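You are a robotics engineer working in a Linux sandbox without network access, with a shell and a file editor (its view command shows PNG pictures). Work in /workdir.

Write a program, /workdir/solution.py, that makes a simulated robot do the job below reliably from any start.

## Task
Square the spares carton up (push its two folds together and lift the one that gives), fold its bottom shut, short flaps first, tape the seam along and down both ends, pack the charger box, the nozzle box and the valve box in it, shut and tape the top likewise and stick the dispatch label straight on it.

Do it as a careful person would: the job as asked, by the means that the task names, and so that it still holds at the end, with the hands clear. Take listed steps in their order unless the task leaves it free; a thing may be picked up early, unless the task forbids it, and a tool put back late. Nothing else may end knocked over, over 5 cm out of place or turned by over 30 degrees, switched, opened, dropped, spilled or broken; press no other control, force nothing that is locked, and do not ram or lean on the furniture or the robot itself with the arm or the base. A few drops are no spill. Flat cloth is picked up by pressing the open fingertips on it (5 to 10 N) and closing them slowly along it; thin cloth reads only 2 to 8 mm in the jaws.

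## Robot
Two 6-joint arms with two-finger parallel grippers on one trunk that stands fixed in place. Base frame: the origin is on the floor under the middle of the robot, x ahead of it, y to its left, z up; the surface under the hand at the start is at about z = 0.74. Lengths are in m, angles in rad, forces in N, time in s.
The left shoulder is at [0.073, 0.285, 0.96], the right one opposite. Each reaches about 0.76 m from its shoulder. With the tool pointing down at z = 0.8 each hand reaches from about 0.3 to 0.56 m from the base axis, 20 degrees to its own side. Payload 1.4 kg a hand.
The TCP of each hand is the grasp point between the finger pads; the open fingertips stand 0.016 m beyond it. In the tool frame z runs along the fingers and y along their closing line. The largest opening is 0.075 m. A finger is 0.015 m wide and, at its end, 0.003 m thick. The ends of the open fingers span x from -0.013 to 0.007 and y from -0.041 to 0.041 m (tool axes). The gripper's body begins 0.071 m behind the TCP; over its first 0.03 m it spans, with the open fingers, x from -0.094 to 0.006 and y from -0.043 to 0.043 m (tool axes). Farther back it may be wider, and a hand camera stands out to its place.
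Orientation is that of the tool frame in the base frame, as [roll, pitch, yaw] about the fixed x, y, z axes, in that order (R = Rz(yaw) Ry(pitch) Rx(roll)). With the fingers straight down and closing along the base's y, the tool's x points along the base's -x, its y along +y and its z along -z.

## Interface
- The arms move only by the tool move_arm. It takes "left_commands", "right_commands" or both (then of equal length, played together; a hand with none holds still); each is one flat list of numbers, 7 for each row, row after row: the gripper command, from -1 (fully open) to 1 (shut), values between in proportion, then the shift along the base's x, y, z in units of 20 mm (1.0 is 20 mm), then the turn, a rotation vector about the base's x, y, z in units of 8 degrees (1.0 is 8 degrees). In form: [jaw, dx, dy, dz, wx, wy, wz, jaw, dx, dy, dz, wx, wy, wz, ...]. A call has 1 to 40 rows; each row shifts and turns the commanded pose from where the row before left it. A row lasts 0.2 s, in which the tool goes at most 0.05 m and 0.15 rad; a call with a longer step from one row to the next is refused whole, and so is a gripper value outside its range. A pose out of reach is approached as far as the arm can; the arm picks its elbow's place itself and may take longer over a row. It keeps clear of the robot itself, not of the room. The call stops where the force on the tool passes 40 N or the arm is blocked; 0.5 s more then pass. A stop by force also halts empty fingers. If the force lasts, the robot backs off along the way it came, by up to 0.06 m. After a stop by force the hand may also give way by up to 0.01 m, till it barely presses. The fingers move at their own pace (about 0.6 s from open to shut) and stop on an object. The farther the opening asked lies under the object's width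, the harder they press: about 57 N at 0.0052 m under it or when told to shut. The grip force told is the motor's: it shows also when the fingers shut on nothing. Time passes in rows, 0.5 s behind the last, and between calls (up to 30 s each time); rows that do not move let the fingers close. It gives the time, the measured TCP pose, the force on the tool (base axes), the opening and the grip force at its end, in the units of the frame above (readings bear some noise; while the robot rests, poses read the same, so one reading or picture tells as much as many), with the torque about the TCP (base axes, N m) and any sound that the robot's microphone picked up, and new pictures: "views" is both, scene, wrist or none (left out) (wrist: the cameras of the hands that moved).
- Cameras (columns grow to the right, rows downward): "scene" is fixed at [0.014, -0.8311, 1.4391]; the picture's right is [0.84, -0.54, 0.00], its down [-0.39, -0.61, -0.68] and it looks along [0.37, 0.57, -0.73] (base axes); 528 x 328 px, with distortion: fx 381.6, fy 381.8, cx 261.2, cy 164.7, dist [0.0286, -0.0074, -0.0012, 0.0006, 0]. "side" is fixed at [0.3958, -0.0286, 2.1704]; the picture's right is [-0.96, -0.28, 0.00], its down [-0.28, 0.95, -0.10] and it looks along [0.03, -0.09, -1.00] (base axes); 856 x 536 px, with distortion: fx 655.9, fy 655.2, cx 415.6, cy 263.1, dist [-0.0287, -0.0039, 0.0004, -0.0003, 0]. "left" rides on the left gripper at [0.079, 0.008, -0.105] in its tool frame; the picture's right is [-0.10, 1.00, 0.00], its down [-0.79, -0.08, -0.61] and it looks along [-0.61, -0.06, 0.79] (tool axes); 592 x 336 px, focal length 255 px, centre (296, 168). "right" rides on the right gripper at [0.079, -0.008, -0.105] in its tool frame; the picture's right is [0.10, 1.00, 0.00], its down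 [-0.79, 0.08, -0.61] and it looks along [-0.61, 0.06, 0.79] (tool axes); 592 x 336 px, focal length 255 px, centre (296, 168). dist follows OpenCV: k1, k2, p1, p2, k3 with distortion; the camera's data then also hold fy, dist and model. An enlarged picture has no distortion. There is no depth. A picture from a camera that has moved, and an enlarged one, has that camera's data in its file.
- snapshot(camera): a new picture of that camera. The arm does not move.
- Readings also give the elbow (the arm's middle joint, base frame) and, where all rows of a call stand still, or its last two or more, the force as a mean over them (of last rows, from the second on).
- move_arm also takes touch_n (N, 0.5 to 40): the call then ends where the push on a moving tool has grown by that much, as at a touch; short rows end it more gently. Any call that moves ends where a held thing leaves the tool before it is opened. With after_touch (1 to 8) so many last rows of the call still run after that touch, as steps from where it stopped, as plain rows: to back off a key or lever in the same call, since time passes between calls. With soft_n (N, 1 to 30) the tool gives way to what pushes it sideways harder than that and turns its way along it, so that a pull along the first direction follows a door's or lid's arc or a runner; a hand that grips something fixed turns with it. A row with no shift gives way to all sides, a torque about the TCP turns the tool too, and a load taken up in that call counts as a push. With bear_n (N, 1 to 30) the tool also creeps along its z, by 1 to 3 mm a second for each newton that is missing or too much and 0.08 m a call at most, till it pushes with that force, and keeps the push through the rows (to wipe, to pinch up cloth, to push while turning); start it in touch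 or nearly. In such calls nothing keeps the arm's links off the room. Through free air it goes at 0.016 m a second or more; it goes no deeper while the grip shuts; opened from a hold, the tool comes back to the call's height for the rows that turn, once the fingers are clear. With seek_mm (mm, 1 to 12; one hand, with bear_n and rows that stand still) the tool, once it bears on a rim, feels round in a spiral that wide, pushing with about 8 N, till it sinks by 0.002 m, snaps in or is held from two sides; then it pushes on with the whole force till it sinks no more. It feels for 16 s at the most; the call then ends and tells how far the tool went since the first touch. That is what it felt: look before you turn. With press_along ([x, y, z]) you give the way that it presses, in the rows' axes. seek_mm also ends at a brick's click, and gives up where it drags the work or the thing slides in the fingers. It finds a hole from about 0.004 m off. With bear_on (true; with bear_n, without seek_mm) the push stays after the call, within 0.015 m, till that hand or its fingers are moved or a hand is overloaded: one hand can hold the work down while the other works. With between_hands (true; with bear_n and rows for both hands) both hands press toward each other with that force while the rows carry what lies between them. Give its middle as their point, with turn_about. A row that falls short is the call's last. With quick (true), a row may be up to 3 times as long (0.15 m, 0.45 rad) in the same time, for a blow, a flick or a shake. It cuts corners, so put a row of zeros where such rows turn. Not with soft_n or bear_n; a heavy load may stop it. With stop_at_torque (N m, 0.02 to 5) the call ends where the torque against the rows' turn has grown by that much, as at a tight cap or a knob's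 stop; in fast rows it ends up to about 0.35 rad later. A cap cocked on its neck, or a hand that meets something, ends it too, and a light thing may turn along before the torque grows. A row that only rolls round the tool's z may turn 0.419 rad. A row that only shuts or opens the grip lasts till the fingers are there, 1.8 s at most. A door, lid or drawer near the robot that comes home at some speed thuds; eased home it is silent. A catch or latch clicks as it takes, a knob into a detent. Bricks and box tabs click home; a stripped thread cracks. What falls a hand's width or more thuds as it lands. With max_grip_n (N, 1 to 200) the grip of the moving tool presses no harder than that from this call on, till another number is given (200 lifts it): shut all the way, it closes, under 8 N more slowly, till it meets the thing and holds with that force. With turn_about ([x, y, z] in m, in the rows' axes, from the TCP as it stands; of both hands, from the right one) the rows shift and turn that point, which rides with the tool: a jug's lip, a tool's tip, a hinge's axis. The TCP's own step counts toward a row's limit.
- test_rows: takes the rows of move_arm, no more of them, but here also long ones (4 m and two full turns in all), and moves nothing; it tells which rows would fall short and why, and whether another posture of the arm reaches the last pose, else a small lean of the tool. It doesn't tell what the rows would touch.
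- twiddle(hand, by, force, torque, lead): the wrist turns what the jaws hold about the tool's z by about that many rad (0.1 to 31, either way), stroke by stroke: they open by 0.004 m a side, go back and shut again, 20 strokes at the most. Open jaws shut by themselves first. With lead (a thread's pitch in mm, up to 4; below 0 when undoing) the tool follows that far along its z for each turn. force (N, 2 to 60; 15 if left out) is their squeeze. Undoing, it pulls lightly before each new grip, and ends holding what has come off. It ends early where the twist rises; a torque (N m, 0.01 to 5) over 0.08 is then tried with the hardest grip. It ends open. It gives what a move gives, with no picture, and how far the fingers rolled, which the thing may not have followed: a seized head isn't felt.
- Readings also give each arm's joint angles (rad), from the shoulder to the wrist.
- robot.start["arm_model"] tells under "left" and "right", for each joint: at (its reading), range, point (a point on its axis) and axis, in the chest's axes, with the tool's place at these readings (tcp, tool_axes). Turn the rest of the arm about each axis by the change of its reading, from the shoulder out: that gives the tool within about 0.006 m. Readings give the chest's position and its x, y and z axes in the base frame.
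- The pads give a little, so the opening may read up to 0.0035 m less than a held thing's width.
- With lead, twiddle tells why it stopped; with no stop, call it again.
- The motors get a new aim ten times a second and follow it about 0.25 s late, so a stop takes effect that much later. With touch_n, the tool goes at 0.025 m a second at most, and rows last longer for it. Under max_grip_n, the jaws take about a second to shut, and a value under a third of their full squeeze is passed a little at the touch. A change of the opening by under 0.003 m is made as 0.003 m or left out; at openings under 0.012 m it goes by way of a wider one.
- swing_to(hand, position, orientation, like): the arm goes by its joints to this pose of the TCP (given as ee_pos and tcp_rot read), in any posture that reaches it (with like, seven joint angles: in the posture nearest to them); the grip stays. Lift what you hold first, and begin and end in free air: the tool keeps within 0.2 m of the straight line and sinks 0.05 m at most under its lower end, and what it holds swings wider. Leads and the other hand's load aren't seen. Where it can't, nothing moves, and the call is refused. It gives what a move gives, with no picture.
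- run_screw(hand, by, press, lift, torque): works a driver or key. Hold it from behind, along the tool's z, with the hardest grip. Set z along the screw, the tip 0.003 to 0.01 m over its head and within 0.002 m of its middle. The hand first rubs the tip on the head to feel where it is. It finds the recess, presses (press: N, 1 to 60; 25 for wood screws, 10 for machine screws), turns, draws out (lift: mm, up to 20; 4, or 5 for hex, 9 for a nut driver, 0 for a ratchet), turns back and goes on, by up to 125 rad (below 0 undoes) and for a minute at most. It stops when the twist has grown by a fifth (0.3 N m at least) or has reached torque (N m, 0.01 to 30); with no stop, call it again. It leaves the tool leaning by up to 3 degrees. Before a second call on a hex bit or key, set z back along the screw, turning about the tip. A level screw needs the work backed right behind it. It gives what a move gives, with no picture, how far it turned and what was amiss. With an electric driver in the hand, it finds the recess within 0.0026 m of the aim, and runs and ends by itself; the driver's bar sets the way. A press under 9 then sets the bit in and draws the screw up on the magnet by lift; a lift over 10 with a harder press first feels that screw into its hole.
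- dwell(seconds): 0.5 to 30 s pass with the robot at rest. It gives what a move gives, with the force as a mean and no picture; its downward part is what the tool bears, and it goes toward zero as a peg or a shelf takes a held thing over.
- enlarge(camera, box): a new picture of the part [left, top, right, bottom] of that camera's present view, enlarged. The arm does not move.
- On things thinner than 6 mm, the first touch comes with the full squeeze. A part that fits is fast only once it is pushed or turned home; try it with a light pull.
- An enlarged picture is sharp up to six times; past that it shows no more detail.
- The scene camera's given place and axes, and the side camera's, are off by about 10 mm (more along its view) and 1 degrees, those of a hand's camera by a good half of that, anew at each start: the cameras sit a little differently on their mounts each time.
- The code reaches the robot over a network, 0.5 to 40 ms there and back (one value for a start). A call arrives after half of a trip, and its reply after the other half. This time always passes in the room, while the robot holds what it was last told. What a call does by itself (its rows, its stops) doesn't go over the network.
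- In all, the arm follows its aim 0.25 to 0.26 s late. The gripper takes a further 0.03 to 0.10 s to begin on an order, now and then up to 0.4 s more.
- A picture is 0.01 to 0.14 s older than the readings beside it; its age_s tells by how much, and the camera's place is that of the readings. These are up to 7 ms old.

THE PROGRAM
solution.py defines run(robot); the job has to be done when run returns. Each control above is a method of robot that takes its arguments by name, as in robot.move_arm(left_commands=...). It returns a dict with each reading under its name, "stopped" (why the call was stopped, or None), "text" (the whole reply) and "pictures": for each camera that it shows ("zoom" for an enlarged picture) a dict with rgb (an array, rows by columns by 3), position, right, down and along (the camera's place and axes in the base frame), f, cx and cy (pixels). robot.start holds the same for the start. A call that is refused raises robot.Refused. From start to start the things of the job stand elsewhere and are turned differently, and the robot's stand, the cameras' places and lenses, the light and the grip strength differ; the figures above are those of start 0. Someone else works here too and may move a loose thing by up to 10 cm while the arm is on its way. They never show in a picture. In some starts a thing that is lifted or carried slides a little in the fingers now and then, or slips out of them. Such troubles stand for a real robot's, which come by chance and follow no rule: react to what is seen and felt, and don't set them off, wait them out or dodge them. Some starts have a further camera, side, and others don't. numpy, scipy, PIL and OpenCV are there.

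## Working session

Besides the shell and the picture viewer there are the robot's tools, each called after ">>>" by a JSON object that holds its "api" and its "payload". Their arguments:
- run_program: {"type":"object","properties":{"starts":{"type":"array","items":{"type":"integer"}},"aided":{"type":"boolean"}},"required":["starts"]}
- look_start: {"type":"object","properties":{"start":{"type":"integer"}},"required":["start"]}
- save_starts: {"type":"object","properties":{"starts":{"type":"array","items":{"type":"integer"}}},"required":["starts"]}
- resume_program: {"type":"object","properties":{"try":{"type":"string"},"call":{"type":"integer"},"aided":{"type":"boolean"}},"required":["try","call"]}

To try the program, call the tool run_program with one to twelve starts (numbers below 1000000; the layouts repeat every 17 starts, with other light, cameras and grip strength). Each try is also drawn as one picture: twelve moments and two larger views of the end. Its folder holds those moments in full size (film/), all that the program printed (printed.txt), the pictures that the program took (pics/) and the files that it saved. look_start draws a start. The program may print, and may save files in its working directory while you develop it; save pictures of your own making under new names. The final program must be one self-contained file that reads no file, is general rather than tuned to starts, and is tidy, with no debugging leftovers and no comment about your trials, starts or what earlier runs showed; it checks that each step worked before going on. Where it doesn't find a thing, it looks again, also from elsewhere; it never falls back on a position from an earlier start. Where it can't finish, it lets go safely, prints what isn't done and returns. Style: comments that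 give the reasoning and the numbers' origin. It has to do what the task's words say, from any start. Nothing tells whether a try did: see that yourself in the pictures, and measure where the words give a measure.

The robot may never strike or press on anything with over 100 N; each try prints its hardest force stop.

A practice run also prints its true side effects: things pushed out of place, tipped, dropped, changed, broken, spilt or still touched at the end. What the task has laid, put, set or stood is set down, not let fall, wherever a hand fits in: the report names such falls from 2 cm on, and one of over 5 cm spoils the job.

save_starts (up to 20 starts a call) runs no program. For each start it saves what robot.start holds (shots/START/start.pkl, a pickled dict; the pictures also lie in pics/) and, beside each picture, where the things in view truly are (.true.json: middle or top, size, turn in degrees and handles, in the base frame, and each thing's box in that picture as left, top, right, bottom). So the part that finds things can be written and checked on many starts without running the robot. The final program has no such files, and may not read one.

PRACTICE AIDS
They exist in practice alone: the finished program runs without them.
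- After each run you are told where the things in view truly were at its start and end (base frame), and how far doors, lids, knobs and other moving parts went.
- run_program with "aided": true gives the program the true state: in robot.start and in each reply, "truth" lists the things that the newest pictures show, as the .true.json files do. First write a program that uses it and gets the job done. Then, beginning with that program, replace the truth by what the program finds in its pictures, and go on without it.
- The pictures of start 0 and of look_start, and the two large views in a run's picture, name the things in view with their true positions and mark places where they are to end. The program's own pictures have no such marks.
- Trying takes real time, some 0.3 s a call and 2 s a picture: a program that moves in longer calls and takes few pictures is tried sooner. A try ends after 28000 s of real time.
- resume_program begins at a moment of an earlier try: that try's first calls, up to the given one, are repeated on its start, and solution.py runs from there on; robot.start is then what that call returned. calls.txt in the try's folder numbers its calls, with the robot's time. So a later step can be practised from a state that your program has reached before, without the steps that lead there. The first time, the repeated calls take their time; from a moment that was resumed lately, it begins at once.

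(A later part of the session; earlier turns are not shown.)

```bash
cd /workdir; cat dev/h.py; cat dev/R; cat solution.py; cat dev/dry.py; cat dev/stubs.py; cat dev/fake.py
```

```text
"""dev harness: builds src/*.py into the module job, logs, pickles"""
import os
os.environ.setdefault('OPENBLAS_NUM_THREADS','1'); os.environ.setdefault('OMP_NUM_THREADS','1')
import sys,glob,pickle,time,types,json,traceback,hashlib
SRC=''.join(open(f).read() for f in sorted(glob.glob('/workdir/src/*.py')))
INRUN='/runs/' in os.getcwd()
path=os.path.abspath('job_src.txt') if INRUN else '/tmp/job_src.py'
open(path,'w').write(SRC)
job=types.ModuleType('job'); sys.modules['job']=job; exec(compile(SRC,path,'exec'),job.__dict__)
from job import *
cv2.setNumThreads(1)
np.set_printoptions(precision=3,suppress=True,linewidth=220,legacy='1.25')
Top=[c for c in job.__dict__.values() if isinstance(c,type) and issubclass(c,Bench)][-1]
def things(r): return {t['name'].replace('spares carton','c'):t for t in r.get('truth') or []}
VERBOSE=[0]; DEV=[]
class Dev:
    """wraps the robot: counts calls, keeps the truth, logs"""
    def __init__(s,robot,n=0):
        s.robot=robot; s.start=robot.start; s.Refused=robot.Refused; s.n=n; s.T=things(robot.start); s.fresh=set(s.T); s.t=robot.start.get('time_s',0); s.f=open('log.txt','w') if INRUN else sys.stdout; s.last=robot.start; DEV.append(s)
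    def log(s,*a): print(f'[{s.n} {s.t:.0f}s]',*a,file=s.f); s.f.flush()
    def __getattr__(s,name):
        def call(**k):
            r=getattr(s.robot,name)(**k); s.n+=1; s.t=r.get('time_s',s.t); s.last=r
            if name in('snapshot','enlarge'): t=things(r); s.T.update(t); s.fresh=set(t)
            x=[l[:90] for l in r['text'].split('\n') if l.lower().startswith(('heard','sound'))]+[l[:5]+l[l.find('(row'):][:110] for l in r['text'].split('\n') if 'out of reach' in l]
            if VERBOSE[0] and name=='move_arm': s.log([l for l in r['text'].split('\n') if not l.startswith(('left_','right_','time_s','chest'))])
            if x: s.log('  ',x)
            return r
        return call
def dump(b,name=None):
    r=b.rig.robot; b.rig.robot=None
    for v in b.first.values(): v.maps={}
    try: pickle.dump((b.__dict__,r.n,r.T),open(name or f'state_{r.n}.pkl','wb'))
    finally: b.rig.robot=r
def old(b):
    c=b.things['carton']; [b.__dict__.setdefault(k,v) for k,v in dict(packed=[],taped=0,maybe=[],gun_home=None,gun_left=None,taken=None).items()]; b.taken=b.taken if b.taken and len(b.taken)==4 else None
    if 'rests' in c: r=c.pop('rests'); c.update(lying=r=='lying',sealed=r=='base')
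def restore(robot,name):
    D,n,T=pickle.load(open(name if name[0]=='/' else '/workdir/runs/'+name,'rb')); b=Top.__new__(Top); b.__dict__.update(D)
    [a.__dict__.setdefault('unsure',False) for a in b.arms.values()]
    old(b); d=Dev(robot,n); d.T=dict(T,**d.T); b.rig.robot=d; b.rig.read(robot.start); return b,d
def begin(robot):
    """a bench after its survey, from the cache if this start was surveyed before"""
    d=Dev(robot); b=Top(d); f='/workdir/dev/cache/'+hashlib.md5(np.round(robot.start['pictures']['scene']['position'],4).tobytes()).hexdigest()[:8]+'.pkl'
    if os.path.exists(f):
        b.things,e,b.table_edge,T=pickle.load(open(f,'rb')); b.unseen=[]; old(b); d.T=dict(T,**d.T)
        for k in e: b.errors[k][:]=e[k]
    else:
        b.survey(); pickle.dump((b.things,b.errors,b.table_edge,d.T),open(f,'wb')); d.log(compare(b,d.T),'edge %.3f'%b.table_edge)
    return b,d
JLOG=[]
_call=Rig.call
def call(r,control,**k):
    o=_call(r,control,**k)
    if control=='move_arm' and INRUN:
        for a in r.arms.values():
            if a.name+'_commands' in k: JLOG.append((r.robot.n,a.name,a.solve(*a.command)[0],a.q,a.aim,a.drift.copy(),a.bias.copy(),a.push,a.weight,sys._getframe(2).f_code.co_name))
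        if len(JLOG)%20<2: pickle.dump(JLOG,open('joints.pkl','wb'))
    return o
Rig.call=call
def cstr(T,fresh=None):
    g=lambda n:(T['c '+n]['now'] if 'c '+n in T and (fresh is None or 'c '+n in fresh) else None)
    f=lambda v:'-' if v is None else '%.0f'%v if abs(v)>9 or abs(v)<1 else '%.1f'%v
    t=T.get('c') if fresh is None or 'c' in fresh else None
    sh=[v for v in(g('left wall'),g('right wall')) if v is not None]
    o='sh '+f(sh[0] if sh else None)
    for e in('bottom','top'): o+=' %s '%e[0]+','.join(f(g(f'{k} {e} flap')) for k in('left','right','front','back'))
    if t: o+=' wall(%.3f,%.3f,%.3f) yaw %.0f tilt %.0f'%(*t['centre'],t['yaw'],t['tilt'])
    return o
def note(b,*a,truth=True):
    d=b.rig.robot; o=''
    if truth and INRUN and d.start.get('truth') is not None:
        d.snapshot(camera='side' if 'side' in b.first else 'scene'); o=cstr(d.T,d.fresh)
    d.log(*[round(x,3) if isinstance(x,float) else x for x in a],'|',o,'|',*['%s miss%s felt%s'%(h[0],np.round(r.miss()*1e3).astype(int),np.round(r.felt()).astype(int)) for h,r in b.arms.items() if r.push.any()])
Bench.note=note
def vstr(f): return ' '.join('%s %s'%(k,('%.3f' if k in'xy' else '%.0f')%v) for k,v in f.items() if isinstance(v,(int,float)) and v)+' (%.2f %d)'%(getattr(f,'support',0),getattr(f,'count',0))
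_refit=Bench.refit
def refit(b,name,views,*a,**k):
    old=b.things[name]; ok=_refit(b,name,views,*a,**k); f=b.things[name]; d=b.rig.robot; who=sys._getframe(1).f_code.co_name
    if who=='glance' and (name!=sys._getframe(1).f_locals['target']) and np.hypot(f['x']-old['x'],f['y']-old['y'])<.008: return ok
    d.log(who,name,vstr(f) if ok else 'NOT FOUND','|',cstr(d.T,d.fresh) if name=='carton' else compare(b,d.T,name))
    if INRUN:
        for v in views: v.maps={}
        pickle.dump((name,old,f,views,d.T),open(f'fit_{d.n}{name[0]}.pkl','wb'))
    return ok
Bench.refit=refit
def compare(b,T,only=None):
    o=[]
    for n,tn,dy,per in(('gun','red tape gun',0,360),('feeder','dispatch label',90,360),('leaflet','carton leaflet',90,360),('charger box',0,0,180),('nozzle box',0,0,180),('valve box',0,90,180)):
        t=T.get(tn or n); v=b.things.get(n)
        if only and n!=only: continue
        if t and v: o.append('%s %d,%d,%.0f(%.2f %d)'%(n[:3],(v['x']-t['centre'][0])*1e3,(v['y']-t['centre'][1])*1e3,wrap(v['yaw']-t['yaw']-dy,per),getattr(v,'support',0),getattr(v,'count',0)))
        elif not v: o.append(n[:3]+' MISSING')
    return ' '.join(o)
def steps(b,d,*names):
    """run steps, saving the state after each"""
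    try:
        for n in names:
            getattr(b,n)() if isinstance(n,str) else n(); dump(b); d.log('DONE',n if isinstance(n,str) else '')
    finally: d.log('cpu %.0f'%time.process_time())
def why(b,hand,ways,*without,touched=(),beside=None):
    a=b.arms[hand]; o=[]
    for i,w in enumerate(ways):
        q,sp=a.joints(w); m=np.minimum(q-RANGE[:,0],RANGE[:,1]-q)-vec(0,0,0,0,.25,0); S=a.spheres(q,ways[0].jaw)
        body=np.delete(S,15+np.flatnonzero(hand_spheres(0)[:,2]>TIP-.04),axis=0)
        g={n:min(k.gap(S).min() for k in obstacle(n,v)) for n,v in b.things.items() if n not in without}
        g.update(table=(body[:,2]-body[:,3]).min()-TABLE,self=sphere_gap(S[15:],S[:9]),body=min(k.gap(S[3:]).min() for k in BODY))
        if len(touched): g['touched']=min(k.gap(body).min() for k in touched)
        if beside: ot=b.arms[HANDS[hand=='left']]; bw=beside[min(i,len(beside)-1)]; g['arm']=sphere_gap(S,ot.spheres(ot.joints(bw)[0],beside[0].jaw))
        n=min(g,key=g.get); o.append('J%d %.2f%s %s %d'%(m.argmin()+1,m.min(),' reach %.3f'%sp if sp<.03 else '',n[:5],g[n]*1e3))
    return ' | '.join(o)

_init=Trouble.__init__
def tinit(s,*a):
    _init(s,*a)
    if DEV: DEV[-1].log('trouble:',str(a[0])[:150],[f'{f.name}:{f.lineno}' for f in traceback.extract_stack()[:-1] if 'job_src' in f.filename][-4:])
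Trouble.__init__=tinit

SPLIT=[0]
_move=Rig.move
def move(r,speed=.1,swivel=35,rate=20,wait=0,**ways):
    n=max(len(w) if isinstance(w,list) else 1 for w in ways.values())
    if not SPLIT[0] or n==1: return _move(r,speed,swivel,rate,wait,**ways)
    ways={k:w if isinstance(w,list) else [w] for k,w in ways.items()}
    for i in range(n):
        _move(r,speed,swivel,rate,wait*(i==n-1),**{k:w[min(i,len(w)-1)] for k,w in ways.items()}); SPLIT[0].note('  .',i)
Rig.move=move

def note_gun(b,f,views,hand):
    d=b.rig.robot; p,R,_=b.arms[hand].true(); o,a=held(f); n=min([n for n in ('red tape gun',*BOXES) if n in d.T],key=lambda n:norm(d.T[n]['centre']-p),default=None); t=d.T.get(n)
    d.log('held slid',np.round(f['slid']*1e3),'turned',np.round(np.degrees(f['turned'])),'(%.2f %d)'%(f.support,f.count),'| vs truth',np.round((p+R@o-t['centre'])*1e3) if t and n in d.fresh else '-')
    if INRUN:
        for v in views: v.maps={}
        pickle.dump((f,views,d.T),open(f'gun_{d.n}.pkl','wb'))
Bench.note_gun=note_gun
#!/bin/bash
# R STATE 'python body' : writes a dev solution.py that restores STATE (or begins, with -)
if [ "$1" = - ]; then init='b,d=begin(robot)'; else init="b,d=restore(robot,'$1.pkl')"; fi
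cat > /workdir/solution.py <<F
import sys; sys.path.insert(0,'/workdir/dev')
from h import *
def run(robot):
    try: $init
    except Trouble: return
    def body():
$(echo "$2" | sed 's/^/        /')
    try: body()
    except Trouble: d.log('FAILED'); dump(b)
    except Exception: d.log(traceback.format_exc()[-900:])
F
import sys; sys.path.insert(0,'/workdir/dev')
from h import *
def run(robot):
    try: b,d=restore(robot,'073_start13/state_739.pkl')
    except Trouble: return
    def body():
        steps(b,d,lambda:b.attempt(b.seal))
        F=b.centre("feeder")
        V=b.look("left",F,0.2,4,(10,25,45,70))
        V+=b.look("right",leaflet_front(b.things["leaflet"]).centre,0.3,1,(10,25))
        b.refit("feeder",V)
        b.park("left","right"); dump(b); d.log("end")
    try: body()
    except Trouble: d.log('FAILED'); dump(b)
    except Exception: d.log(traceback.format_exc()[-900:])
"""dry run of solution.py: the arms follow their aims, the cameras confirm what is believed"""
import sys; sys.path.insert(0,'/workdir/dev')
from fake import *
import h,re
src=open('/workdir/solution.py').read(); n=int(re.search(r'start(\d+)',src).group(1)) if 'restore' in src else int(sys.argv[1])
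def read(r,reply):
    for a in r.arms.values():
        if a.aim is not None: a.q=a.aim; a.width=max(a.jaw,0.003)
if 'restore' in src: Rig.read=read
Bench.refit=lambda *a,**k:True; Bench.snap=lambda *a:None; Bench.zooms=lambda *a:[]; h.dump=lambda *a,**k:None
Fake.dwell=lambda s,**k:dict(s.r,text='',stopped=None)
exec(open('/workdir/dev/stubs.py').read())
g={}; exec(src,g); g['dump']=h.dump; f=Fake(n); g['run'](f); print('sim',round(f.t))
Bench.see_held=lambda s,h,g,p:g
_g=Rig.grip
def _grip(r,n,o,force=200):
    w=_g(r,n,o,force); f=sys._getframe(1).f_code.co_name
    return 0.021 if f=='grip_gun' else sys._getframe(1).f_locals['width'] if f=='take_box' else w
Rig.grip=_grip
Taper.is_taped=lambda s:True
"""fake robot: follows commands exactly, for dry runs"""
from h import *
class Fake:
    class Refused(Exception): pass
    def __init__(s,n=10):
        s.start=pickle.load(open(f'/workdir/shots/{n}/start.pkl','rb')); s.r=dict(s.start); s.t=0
        tr={}
        for f in glob.glob(f'/workdir/shots/{n}/pics/*.true.json'):
            d=json.load(open(f)); d=d.get('things',d) if isinstance(d,dict) else d
            for t in d: tr[t['name']]=t
        s.start['truth']=list(tr.values())
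    def move_arm(s,**k):
        for h in HANDS:
            if h+'_commands' in k:
                p=np.array(s.r[h+'_ee_pos']); R=Rotation.from_euler('xyz',s.r[h+'_tcp_rot']).as_matrix(); rows=np.reshape(k[h+'_commands'],(-1,7)); assert len(rows)<=40
                for r in rows: p=p+r[1:4]*.02; R=matrix(r[4:]*np.radians(8))@R
                s.r[h+'_ee_pos']=p; s.r[h+'_tcp_rot']=Rotation.from_matrix(R).as_euler('xyz'); s.r[h+'_gripper_width']=(1-r[0])/2*OPEN
        s.t+=len(rows)*.2+.5
        return dict(s.r,stopped=None,text='')
    def snapshot(s,camera): return dict(s.r,text='')
    def enlarge(s,camera,box): return dict(s.r,text='',pictures={'zoom':s.start['pictures'][camera]})
```

```bash
cd /workdir; sed -n 133,176p src/b_arm.py; cat src/f_square.py
```

```text
    def true(self, q=None, error=None):
        """Where the TCP, the tool axes and the joints truly are at these readings."""
        e = self.error if error is None else error
        p, R, places, _ = self.chain((self.q if q is None else q) + e[6:12])
        tilt, origin = matrix(e[3:6]), self.mount + e[:3]
        return origin + (p - self.mount) @ tilt.T, tilt @ R, origin + (places - self.mount) @ tilt.T

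    def joints(self, way):
        """The readings at which the TCP is truly at way, and the reach to spare."""
        tilt = matrix(self.error[3:6])
        q, spare = self.solve(self.mount + (way.p - self.mount - self.error[:3]) @ tilt, tilt.T @ way.R)
        return q - self.error[6:12], spare

    def ease(self, q, spare=1.0):
        """How far (rad) a posture is from the joints' ends; below 0 it cannot be taken.
        Near its ends the fifth joint folds the hand against the wrist, so it keeps 0.25 more."""
        margin = np.minimum(q - RANGE[:, 0], RANGE[:, 1] - q) - vec(0, 0, 0, 0, 0.25, 0)
        return np.minimum(margin.min(-1), 10 * spare)

    def here(self, jaw=None, push=(0, 0, 0)):
        """The pose that the hand was last sent to."""
        return Way(*self.true(self.aim)[:2], jaw, push)

    def spheres(self, q=None, opening=None, laden=True):
        """The arm as spheres: 15 from the shoulder to the wrist, then the hand and what it holds."""
        p, R, places = self.true(q)
        hand = np.vstack([hand_spheres(self.width if opening is None else opening), self.cargo[:None if laden else 0]])
        mix = np.vstack([np.linspace(np.eye(8)[i], np.eye(8)[j], n) for i, j, n in ((1, 2, 5), (6, 3, 7), (4, 7, 3))])
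        radii = np.r_[np.linspace(0.055, 0.05, 5), [0.042] * 9, 0.05, hand[:, 3]]
        centres = np.concatenate([mix @ places, p[..., None, :] + hand[:, :3] @ np.swapaxes(R, -1, -2)], -2)
        return np.concatenate([centres, np.broadcast_to(radii[:, None], centres.shape[:-1] + (1,))], -1)

    def bulk(self, ways):
        """Spheres for each waypoint: of the arm as it stands, and of the posture that is commanded to make it push.
        The robot keeps the commanded postures of its arms apart."""
        q = np.array([self.joints(way)[0] for way in ways])
        pushing = q + [self.levers(posture, self.point) @ way.push / STIFFNESS for posture, way in zip(q, ways)]
        return np.concatenate([self.spheres(q, ways[0].jaw), self.spheres(pushing, ways[0].jaw, False)], -2)

    def levers(self, q, point):
        """Joint torques per newton (6 x 3) for a force at this point of the tool."""
        p, R, places, axes = self.chain(q)
        return np.cross(axes, p + R @ point - places[:6])



# ---------------------------------------------------------------------------------------------
# Squaring the carton up
# ---------------------------------------------------------------------------------------------

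WORK_YAW = -62          # with the seam at this bearing, the right arm can take the gun over both ends


class Squarer(Bench):
    """Pushes the carton about, opens it into a tube and stands that on end."""

    @property
    def carton(self):
        return Carton(self.things["carton"])

    def spot(self):
        """Where both arms work best: 0.4 m out and 0.2 m to the right, if the table's edge and the leaflet allow."""
        front = leaflet_front(self.things["leaflet"]).corners()[:, 0].min()
        return max(min(0.40, front - 0.17), self.table_edge + 0.12), -0.20

    def see_carton(self, *variants, hands=HANDS, **spread):
        """Fit the carton anew from all cameras; these hands go where they see it well, and if need be both do."""
        middle = self.carton.centre
        for hands, count in ((hands, 1), (HANDS, 3)):
            views = [view for hand in hands for view in self.look(hand, middle, 0.36, count)]
            if self.refit("carton", views + [self.snap(hand) for hand in HANDS if hand not in hands] + self.zooms(middle, 0.3), *variants, **spread):
                self.maybe = []
                return
        raise Trouble("the carton is not as it should be")

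    def pushes(self, goal):
        """Straight pushes on the carton's outline [(start, direction, length)], those first that bring it nearest to goal.

        It slides as a plate whose friction acts 0.14 m from its middle; the fingertip holds within 30 degrees of square."""
        carton, arm_of_friction = self.carton, 0.14
        flat = carton.shear < 10
        half = vec(LENGTH / 2 + WIDTH / 2 * flat + BOARD, LONG_WALL / 2 + FLAP if carton.lying else WIDTH / 2 + BOARD, 0)
        sides = [(side, np.cross(Z, side)) for side in (X, Y, -X, -Y) if flat or not carton.lying or side[0]]
        # On a lying tube only the walls between the flaps are firm.
        reach = half * 0.8 if flat or not carton.lying else vec(0, LONG_WALL / 3, 0)
        starts, inward, ways = map(np.array, zip(*[(side * half + s * along * reach, -side, -turn(Z, carton.yaw + slant) @ side)
                                                   for side, along in sides for s in np.linspace(-1, 1, 7) for slant in (-25, 0, 25)]))
        rim = np.vstack([side * half + np.linspace(-1, 1, 9)[:, None] * np.cross(Z, side) * half for side in (X, Y, -X, -Y)])
        place, yaw = np.tile(vec(*carton.centre[:2], TABLE + 0.02), (len(ways), 1)), np.full(len(ways), np.radians(carton.yaw))
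        allowed = min(0.012, self.room(place[0] + rim @ turn(Z, carton.yaw).T, "carton") - 0.002)
        found, alive = [], np.ones(len(ways), bool)

        def off():
            return np.hypot(norm(place[:, :2] - vec(goal["x"], goal["y"])), 0.2 * np.radians(wrap(np.degrees(yaw) - goal["yaw"])))

        before = off()
        for step in range(1, 15):
            axes = spin(Z, yaw)
            lever = np.cross(Z, (axes @ starts[..., None])[..., 0])
            force = ways - lever * ((lever * ways).sum(1) / (arm_of_friction ** 2 + norm(lever) ** 2))[:, None]
            place, yaw = place + 0.01 * force, yaw + 0.01 * (lever * force).sum(1) / arm_of_friction ** 2
            alive &= (unit(force) * (axes @ inward[..., None])[..., 0]).sum(1) > cos(30)
            alive &= self.room(place[:, None] + rim @ np.swapaxes(axes, 1, 2), "carton") > allowed
            alive &= place[:, 0] > min(self.table_edge + 0.11, carton.centre[0])
            after = off()
            found += [(after[i], i, 0.01 * step) for i in np.flatnonzero(alive & (after < before - 0.006))]
        height = TABLE if flat else carton.centre[2] - 0.03
        best = {i: length for _, i, length in sorted(found, reverse=True)}
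        order = dict.fromkeys(i for _, i, _ in sorted(found))
        return [(vec(*carton.centre[:2], height) + turn(Z, carton.yaw) @ starts[i], ways[i], best[i]) for i in order]

    def shove(self, goal):
        """One push with a fingertip toward the goal; False if there is none that helps."""
        carton = self.carton

        def ways(R):
            before, end = tip_at(start - 0.022 * direction, R, 0), tip_at(start + (length - 0.004) * direction, R, 0, 1.5 * direction)
            return [before.back(0.05), before.shifted(Z * 0.006), before, end, end.shifted(-0.02 * direction).back(0.04)]

        def score(hand, R):
            # A finger that leans into its way digs into the table, as friction swings it down.
            arm = self.arms[hand]
            give = arm.give(arm.joints(ways(R)[2])[0])[2]
            return min(self.comfort(hand, ways(R)[:3], "carton", touched=carton.blocks()), self.comfort(hand, ways(R)[3:], "carton"),
                       1 if start[2] > TABLE else 1.2 - give @ direction / give[2])

        for start, direction, length in self.pushes(goal)[:40]:
            options = [(tilt / 150 + abs(off) / 400 + abs(roll) / 400, hand, pointing(bearing(start - arm.mount) + off, tilt, roll))
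                       for hand, arm in self.arms.items() for tilt in (0, 20, 45) for off in (-50, 0, 50) for roll in (-60, 0, 60)]
            (hand, R), ease = self.choose(score, options)
            if ease > 0.3 and (start - 0.022 * direction)[0] > self.table_edge + 0.01:
                break
        else:
            return False
        self.park(self.other(hand).name)
        self.travel(hand, ways(R)[0])
        self.rig.move(speed=0.08, **{hand: ways(R)[1]})
        self.rig.trim(hand)
        self.rig.move(speed=0.05, **{hand: ways(R)[2:]})
        moved = carton.centre + direction * length * 0.7
        self.see_carton({}, dict(x=moved[0], y=moved[1]), hands=[hand])
        return True

    def bring(self, yaw, ease):
        """Push the carton to a place near the work spot, till ease(carton) says that the next step has room."""
        def score(goal):
            return min(ease(goal), self.room(goal.points(), "carton") / 0.02)

        if ease(self.carton) < 0.4:
            x, y = self.spot()
            places = [((abs(dx - 0.04) + abs(dy + 0.04)) * 2 + abs(twist) / 100, self.carton.but(x=x + dx, y=y + dy, yaw=yaw + twist))
                      for dx in (0.02, 0.04, 0.06) for dy in (0.04, 0, -0.04, -0.08, -0.12, -0.16) for twist in (-12, 0, 12)]
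            (goal,), _ = self.choose(score, places)
            for _ in range(12):
                if not self.shove(goal.values) or ease(self.carton) > 0.4:
                    break
        if ease(self.carton) < -0.2:
            raise Trouble("the carton could not be pushed to a place with room")

    @staticmethod
    def squeeze(carton, steps, slide, lean, left_ahead, right_ahead):
        """Waypoints of both hands' shut fingertips at the two folds, for steps of (shear, force, share of the slide).

        The left one leans toward its fold and is pressed on the table as a stop. The right one stands upright
        and takes its fold up along the arc. Once the tube is well open, both slide it to the right. Then the right
        finger leans over its fold and bears down on it, so that friction on the table can take the left one's place."""
        u, w = carton.u, carton.w
        fold = vec(*carton.centre[:2], TABLE) - u * ((LENGTH + WIDTH * cos(carton.shear)) / 2 + 0.006)
        upright, left, right = frame(-Z, -w), [], []
        for shear, force, share in steps:
            shear = max(shear, carton.shear * (share == 0))
            at, wall, anchored, over = fold + u * slide * share, u * cos(shear) + Z * sin(shear), shear < 62, ramp(shear, 100, 30)
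            R = turn(w, -lean - (45 - lean) * share) @ turn(u, left_ahead) @ upright
            left.append(tip_at(at - u * (0.005 + 0.008 * (force == 0)) + wall * 0.028 * (not anchored), R, 0, u * force - Z * (2 + 0.6 * force) * (anchored and force > 0)))
            # The fold rides 8 to 20 mm up the finger's outer face, which flares by 15 degrees.
            face = turn(w, -15 - 20 * over) @ np.column_stack([u, Z])
            tip = WIDTH * wall + face @ vec(0.004, -min(0.008 + 0.00012 * shear, 0.02, WIDTH * sin(shear) - 0.003))
            R = turn(w, -20 * over) @ turn(u, right_ahead + 0.2 * min(shear, 90)) @ upright
            right.append(tip_at(at + u * (LENGTH + 0.002 + 0.024 * (force == 0)) + tip, R, 0, -u * force - Z * 5 * over * (force > 0)))
        return left, right

    def plan_squeeze(self, carton):
        """The slide and the hands' leans that suit this place best, and how well they do."""
        steps = [(0, 0, 0), (30, 1, 0), (65, 1, 0), (65, 1, 0.5), (65, 1, 1), (110, 1, 1)]

        def tube(slide, shear):
            x, y, _ = carton.centre + carton.u * (slide + WIDTH / 2 * (cos(shear) - cos(carton.shear)))
            return carton.but(x=x, y=y, shear=shear)

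        def ways(*plan):
            return [[path[0].shifted(Z * 0.04)] + path for path in self.squeeze(carton, steps, *plan)]

        # The slide makes room for the tube to lean out over its left fold, and brings it to the work spot.
        room = {slide: self.room(tube(slide, 140).points(), "carton") / 0.02 for slide in np.arange(0, 0.15, 0.02)}
        options = [(abs(tube(slide, 85).centre[1] - self.spot()[1]) * 3 + (35 - lean) / 60 + abs(ahead - 10) / 200, slide, lean, ahead)
                   for slide in room for lean in (35, 25, 15) for ahead in (10, 25, 40)]
        left, left_ease = self.choose(lambda s, *o: min(room[s], self.comfort("left", ways(s, *o, 0)[0], "carton")), options)
        right, right_ease = self.choose(lambda a: min(self.comfort("right", ways(*left, a)[1], "carton", beside=ways(*left, a)[0]),
                                                      self.comfort("right", self.squeeze(carton, [(142, 1, 1)], *left, a)[1], "carton")),
                                        [(abs(ahead - 10) / 200, ahead) for ahead in (-20, -5, 10, 25, 40)])
        return min(left_ease, right_ease), left + right, tube(left[0], 85)

    def square(self):
        """Push the folds together, lift the right one, and bend the tube past square so that it stays open."""
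        def both(carton):
            ease, _, tube = self.plan_squeeze(carton)
            return min(ease, self.plan_rearing(tube)[0] - 0.2) if ease > 0 else ease

        self.bring(-85, both)
        carton, rig, left = self.carton, self.rig, self.arms["left"]
        ease, plan, tube = self.plan_squeeze(carton)
        self.note("plan", np.array(plan), ease)

        def go(*steps, share=0, hands=HANDS, **options):
            ways = self.squeeze(carton, [(*step, share) for step in steps], *plan)
            rig.move(**{hand: way for hand, way in zip(HANDS, ways) if hand in hands}, **options)
            self.note(steps[-1], span())

        def span():
            return norm(left.tip() - self.arms["right"].tip())

        def starts(height):
            return {hand: way.shifted(Z * height) for hand, (way,) in zip(HANDS, self.squeeze(carton, [(0, 0, 0)], *plan))}

        self.park(*HANDS)
        for hand, way in starts(0.04).items():
            self.travel(hand, way)
        self.glance("carton", *HANDS)
        carton = self.carton
        self.maybe = [dict(values, shear=shear) for values in (carton.values, tube.values) for shear in (2.2, 30, 60, 85)]
        rig.move(speed=0.06, **starts(0.005))
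        rig.trim(*HANDS)
        go((0, 2), (0, 5), speed=0.03)
        if left.miss()[2] > 0.006:
            raise Trouble("the left fingertip did not get down to the table")
        if carton.shear < 12:
            go((15, 12), speed=0.03, wait=0.4)
            flat = span()
            # The creases give at 15 to 20 N. The soft wrists bear that only briefly, so it comes as a short push.
            for force in (26, 29, 32):
                go((15, 15), (15, force), (15, force), (18, 15), (24, 14), (30, 12), rate=60, wait=0.4)
                if span() < flat - 0.006:
                    break
                go((15, 12), speed=0.04)
            # With the fold up by 30 degrees, the fingertips are about 12 mm nearer to each other.
            if not 0.006 < flat - span() < 0.03:
                raise Trouble("the fold did not give")
        go((45, 8), (58, 5), (65, 4), speed=0.05)
        go((65, 4), (78, 3.5), (90, 3), (100, 2.5), (110, 2), share=1, speed=0.06)
        rig.move(left=[left.here().back(0.05), left.here().back(0.1).shifted(Z * 0.02 - carton.u * 0.03)])
        self.note("left off")
        self.park("left")
        # A crease keeps about 0.6 of the farthest bend.
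        go((120, 1), (130, 0.7), (142, 0.5), share=1, hands=["right"], speed=0.05, wait=2)
        go((125, 0.1), (110, 0.1), (95, 0.1), (80, 0), share=1, hands=["right"], speed=0.07)
        rig.move(right=self.arms["right"].here().shifted(Z * 0.04 + carton.u * 0.03))
        self.things["carton"] = tube.values
        self.see_carton({}, dict(shear=60), dict(shear=30), shear=15)
        if self.carton.shear < 70:
            raise Trouble("the tube did not stay open")

    @staticmethod
    def rearing(carton, goal, along, slant, lead):
        """The left hand's waypoints for taking the tube by its upper flap and rolling it onto its far end at goal:
        two that bring the open fingers round the flap, and those from the grip to the set-down.

        The fingers lie slanted on the flap, so that the roll is mostly one of the wrist. To keep the hand above the
        robot's plate, the flap is first bent up by lead degrees. Past 45 degrees the tube's foot would dig into the table
        if it were dragged, so the tube is carried clear, sagging on the crease, then set down and tipped upright."""
        tool = frame(vec(sin(slant), 0, -cos(slant)), -vec(cos(slant), 0, sin(slant)))
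        foot = -vec(0, WIDTH / 2 + BOARD, carton.foot)
        first, last = (c.centre + c.axes @ foot for c in (carton, goal))
        sag = 9 + lead / 4

        def way(angle, lift, bend, jaw=0):
            share = min(angle / 75, 1)
            hinge, out, _ = carton.flap("far", -bend)
            grip = (hinge + out * (FLAP - 0.019) + carton.u * along - first) @ carton.axes
            level = turn(Z, carton.yaw + share * wrap(goal.yaw - carton.yaw))
            return Way(first + share * (last - first) + Z * lift + level @ turn(X, 90 - angle) @ grip, level @ turn(X, 90 - angle - bend) @ tool, jaw)

        around = Way(way(0, 0, 0).p, way(0, 0, lead).R, 0.05)
        return [around.shifted(0.04 * turn(carton.u, -lead / 2) @ -carton.w), around, way(0, 0, lead, 0.03)] \
            + [way(angle, 0.035 * min(angle / 45, 1), np.interp(angle, (0, 50), (lead, sag))) for angle in range(15, 76, 10)] \
            + [way(75, 0, sag), way(83, 0, sag / 2), way(90, 0, 0)]

    def plan_rearing(self, carton):
        """The place to stand the tube at and the grip that suit it best, and how well they do."""
        x, y = self.spot()
        goals = [(abs(dx) * 4 + abs(dy) * 4 + abs(twist) / 50, carton.but(x=x + dx, y=y + dy, yaw=WORK_YAW + twist, lying=False))
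                 for dx in (-0.02, 0, 0.02, 0.04) for dy in (-0.06, -0.03, 0) for twist in (-10, 0)]
        (goal,), _ = self.choose(lambda goal: min(1, self.room(goal.points(), "carton") / 0.03), goals)

        grips = [(abs(along + 0.04) * 3 + abs(slant - 58) / 100 + lead / 100, along, slant, lead)
                 for along in (-0.04, -0.07) for slant in (45, 58, 70) for lead in (12, 25, 38)]
        grip, ease = self.choose(lambda *grip: self.comfort("left", self.rearing(carton, goal, *grip), "carton"), grips)
        return ease, goal, grip

    def stand_up(self):
        """Stand the open tube on its far end."""
        self.bring(-80, lambda carton: self.plan_rearing(carton)[0])
        rig, left = self.rig, self.arms["left"]
        ease, goal, grip = self.plan_rearing(self.carton)
        self.note("plan", np.array(grip), ease, goal.centre)
        self.park("right")
        self.travel("left", self.rearing(self.carton, goal, *grip)[0])
        self.glance("carton", "left")
        ways = self.rearing(self.carton, goal, *grip)
        self.maybe = [self.carton.values, goal.values, dict(self.carton.values, x=goal.values["x"], y=goal.values["y"], yaw=goal.yaw)]
        rig.move(speed=0.06, left=ways[:3])
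        self.note("grip", rig.grip("left", 0))
        if not left.holds():
            raise Trouble("the flap was missed")
        rig.move(speed=0.08, swivel=23, left=ways[3:-3])
        self.note("up", left.width)
        rig.move(speed=0.05, left=ways[-3:])
        self.things["carton"] = goal.values
        rig.grip("left", 0.045)
        rig.move(speed=0.08, left=left.here().back(0.06).shifted(Z * 0.02))
        self.see_carton(shear=10)
```

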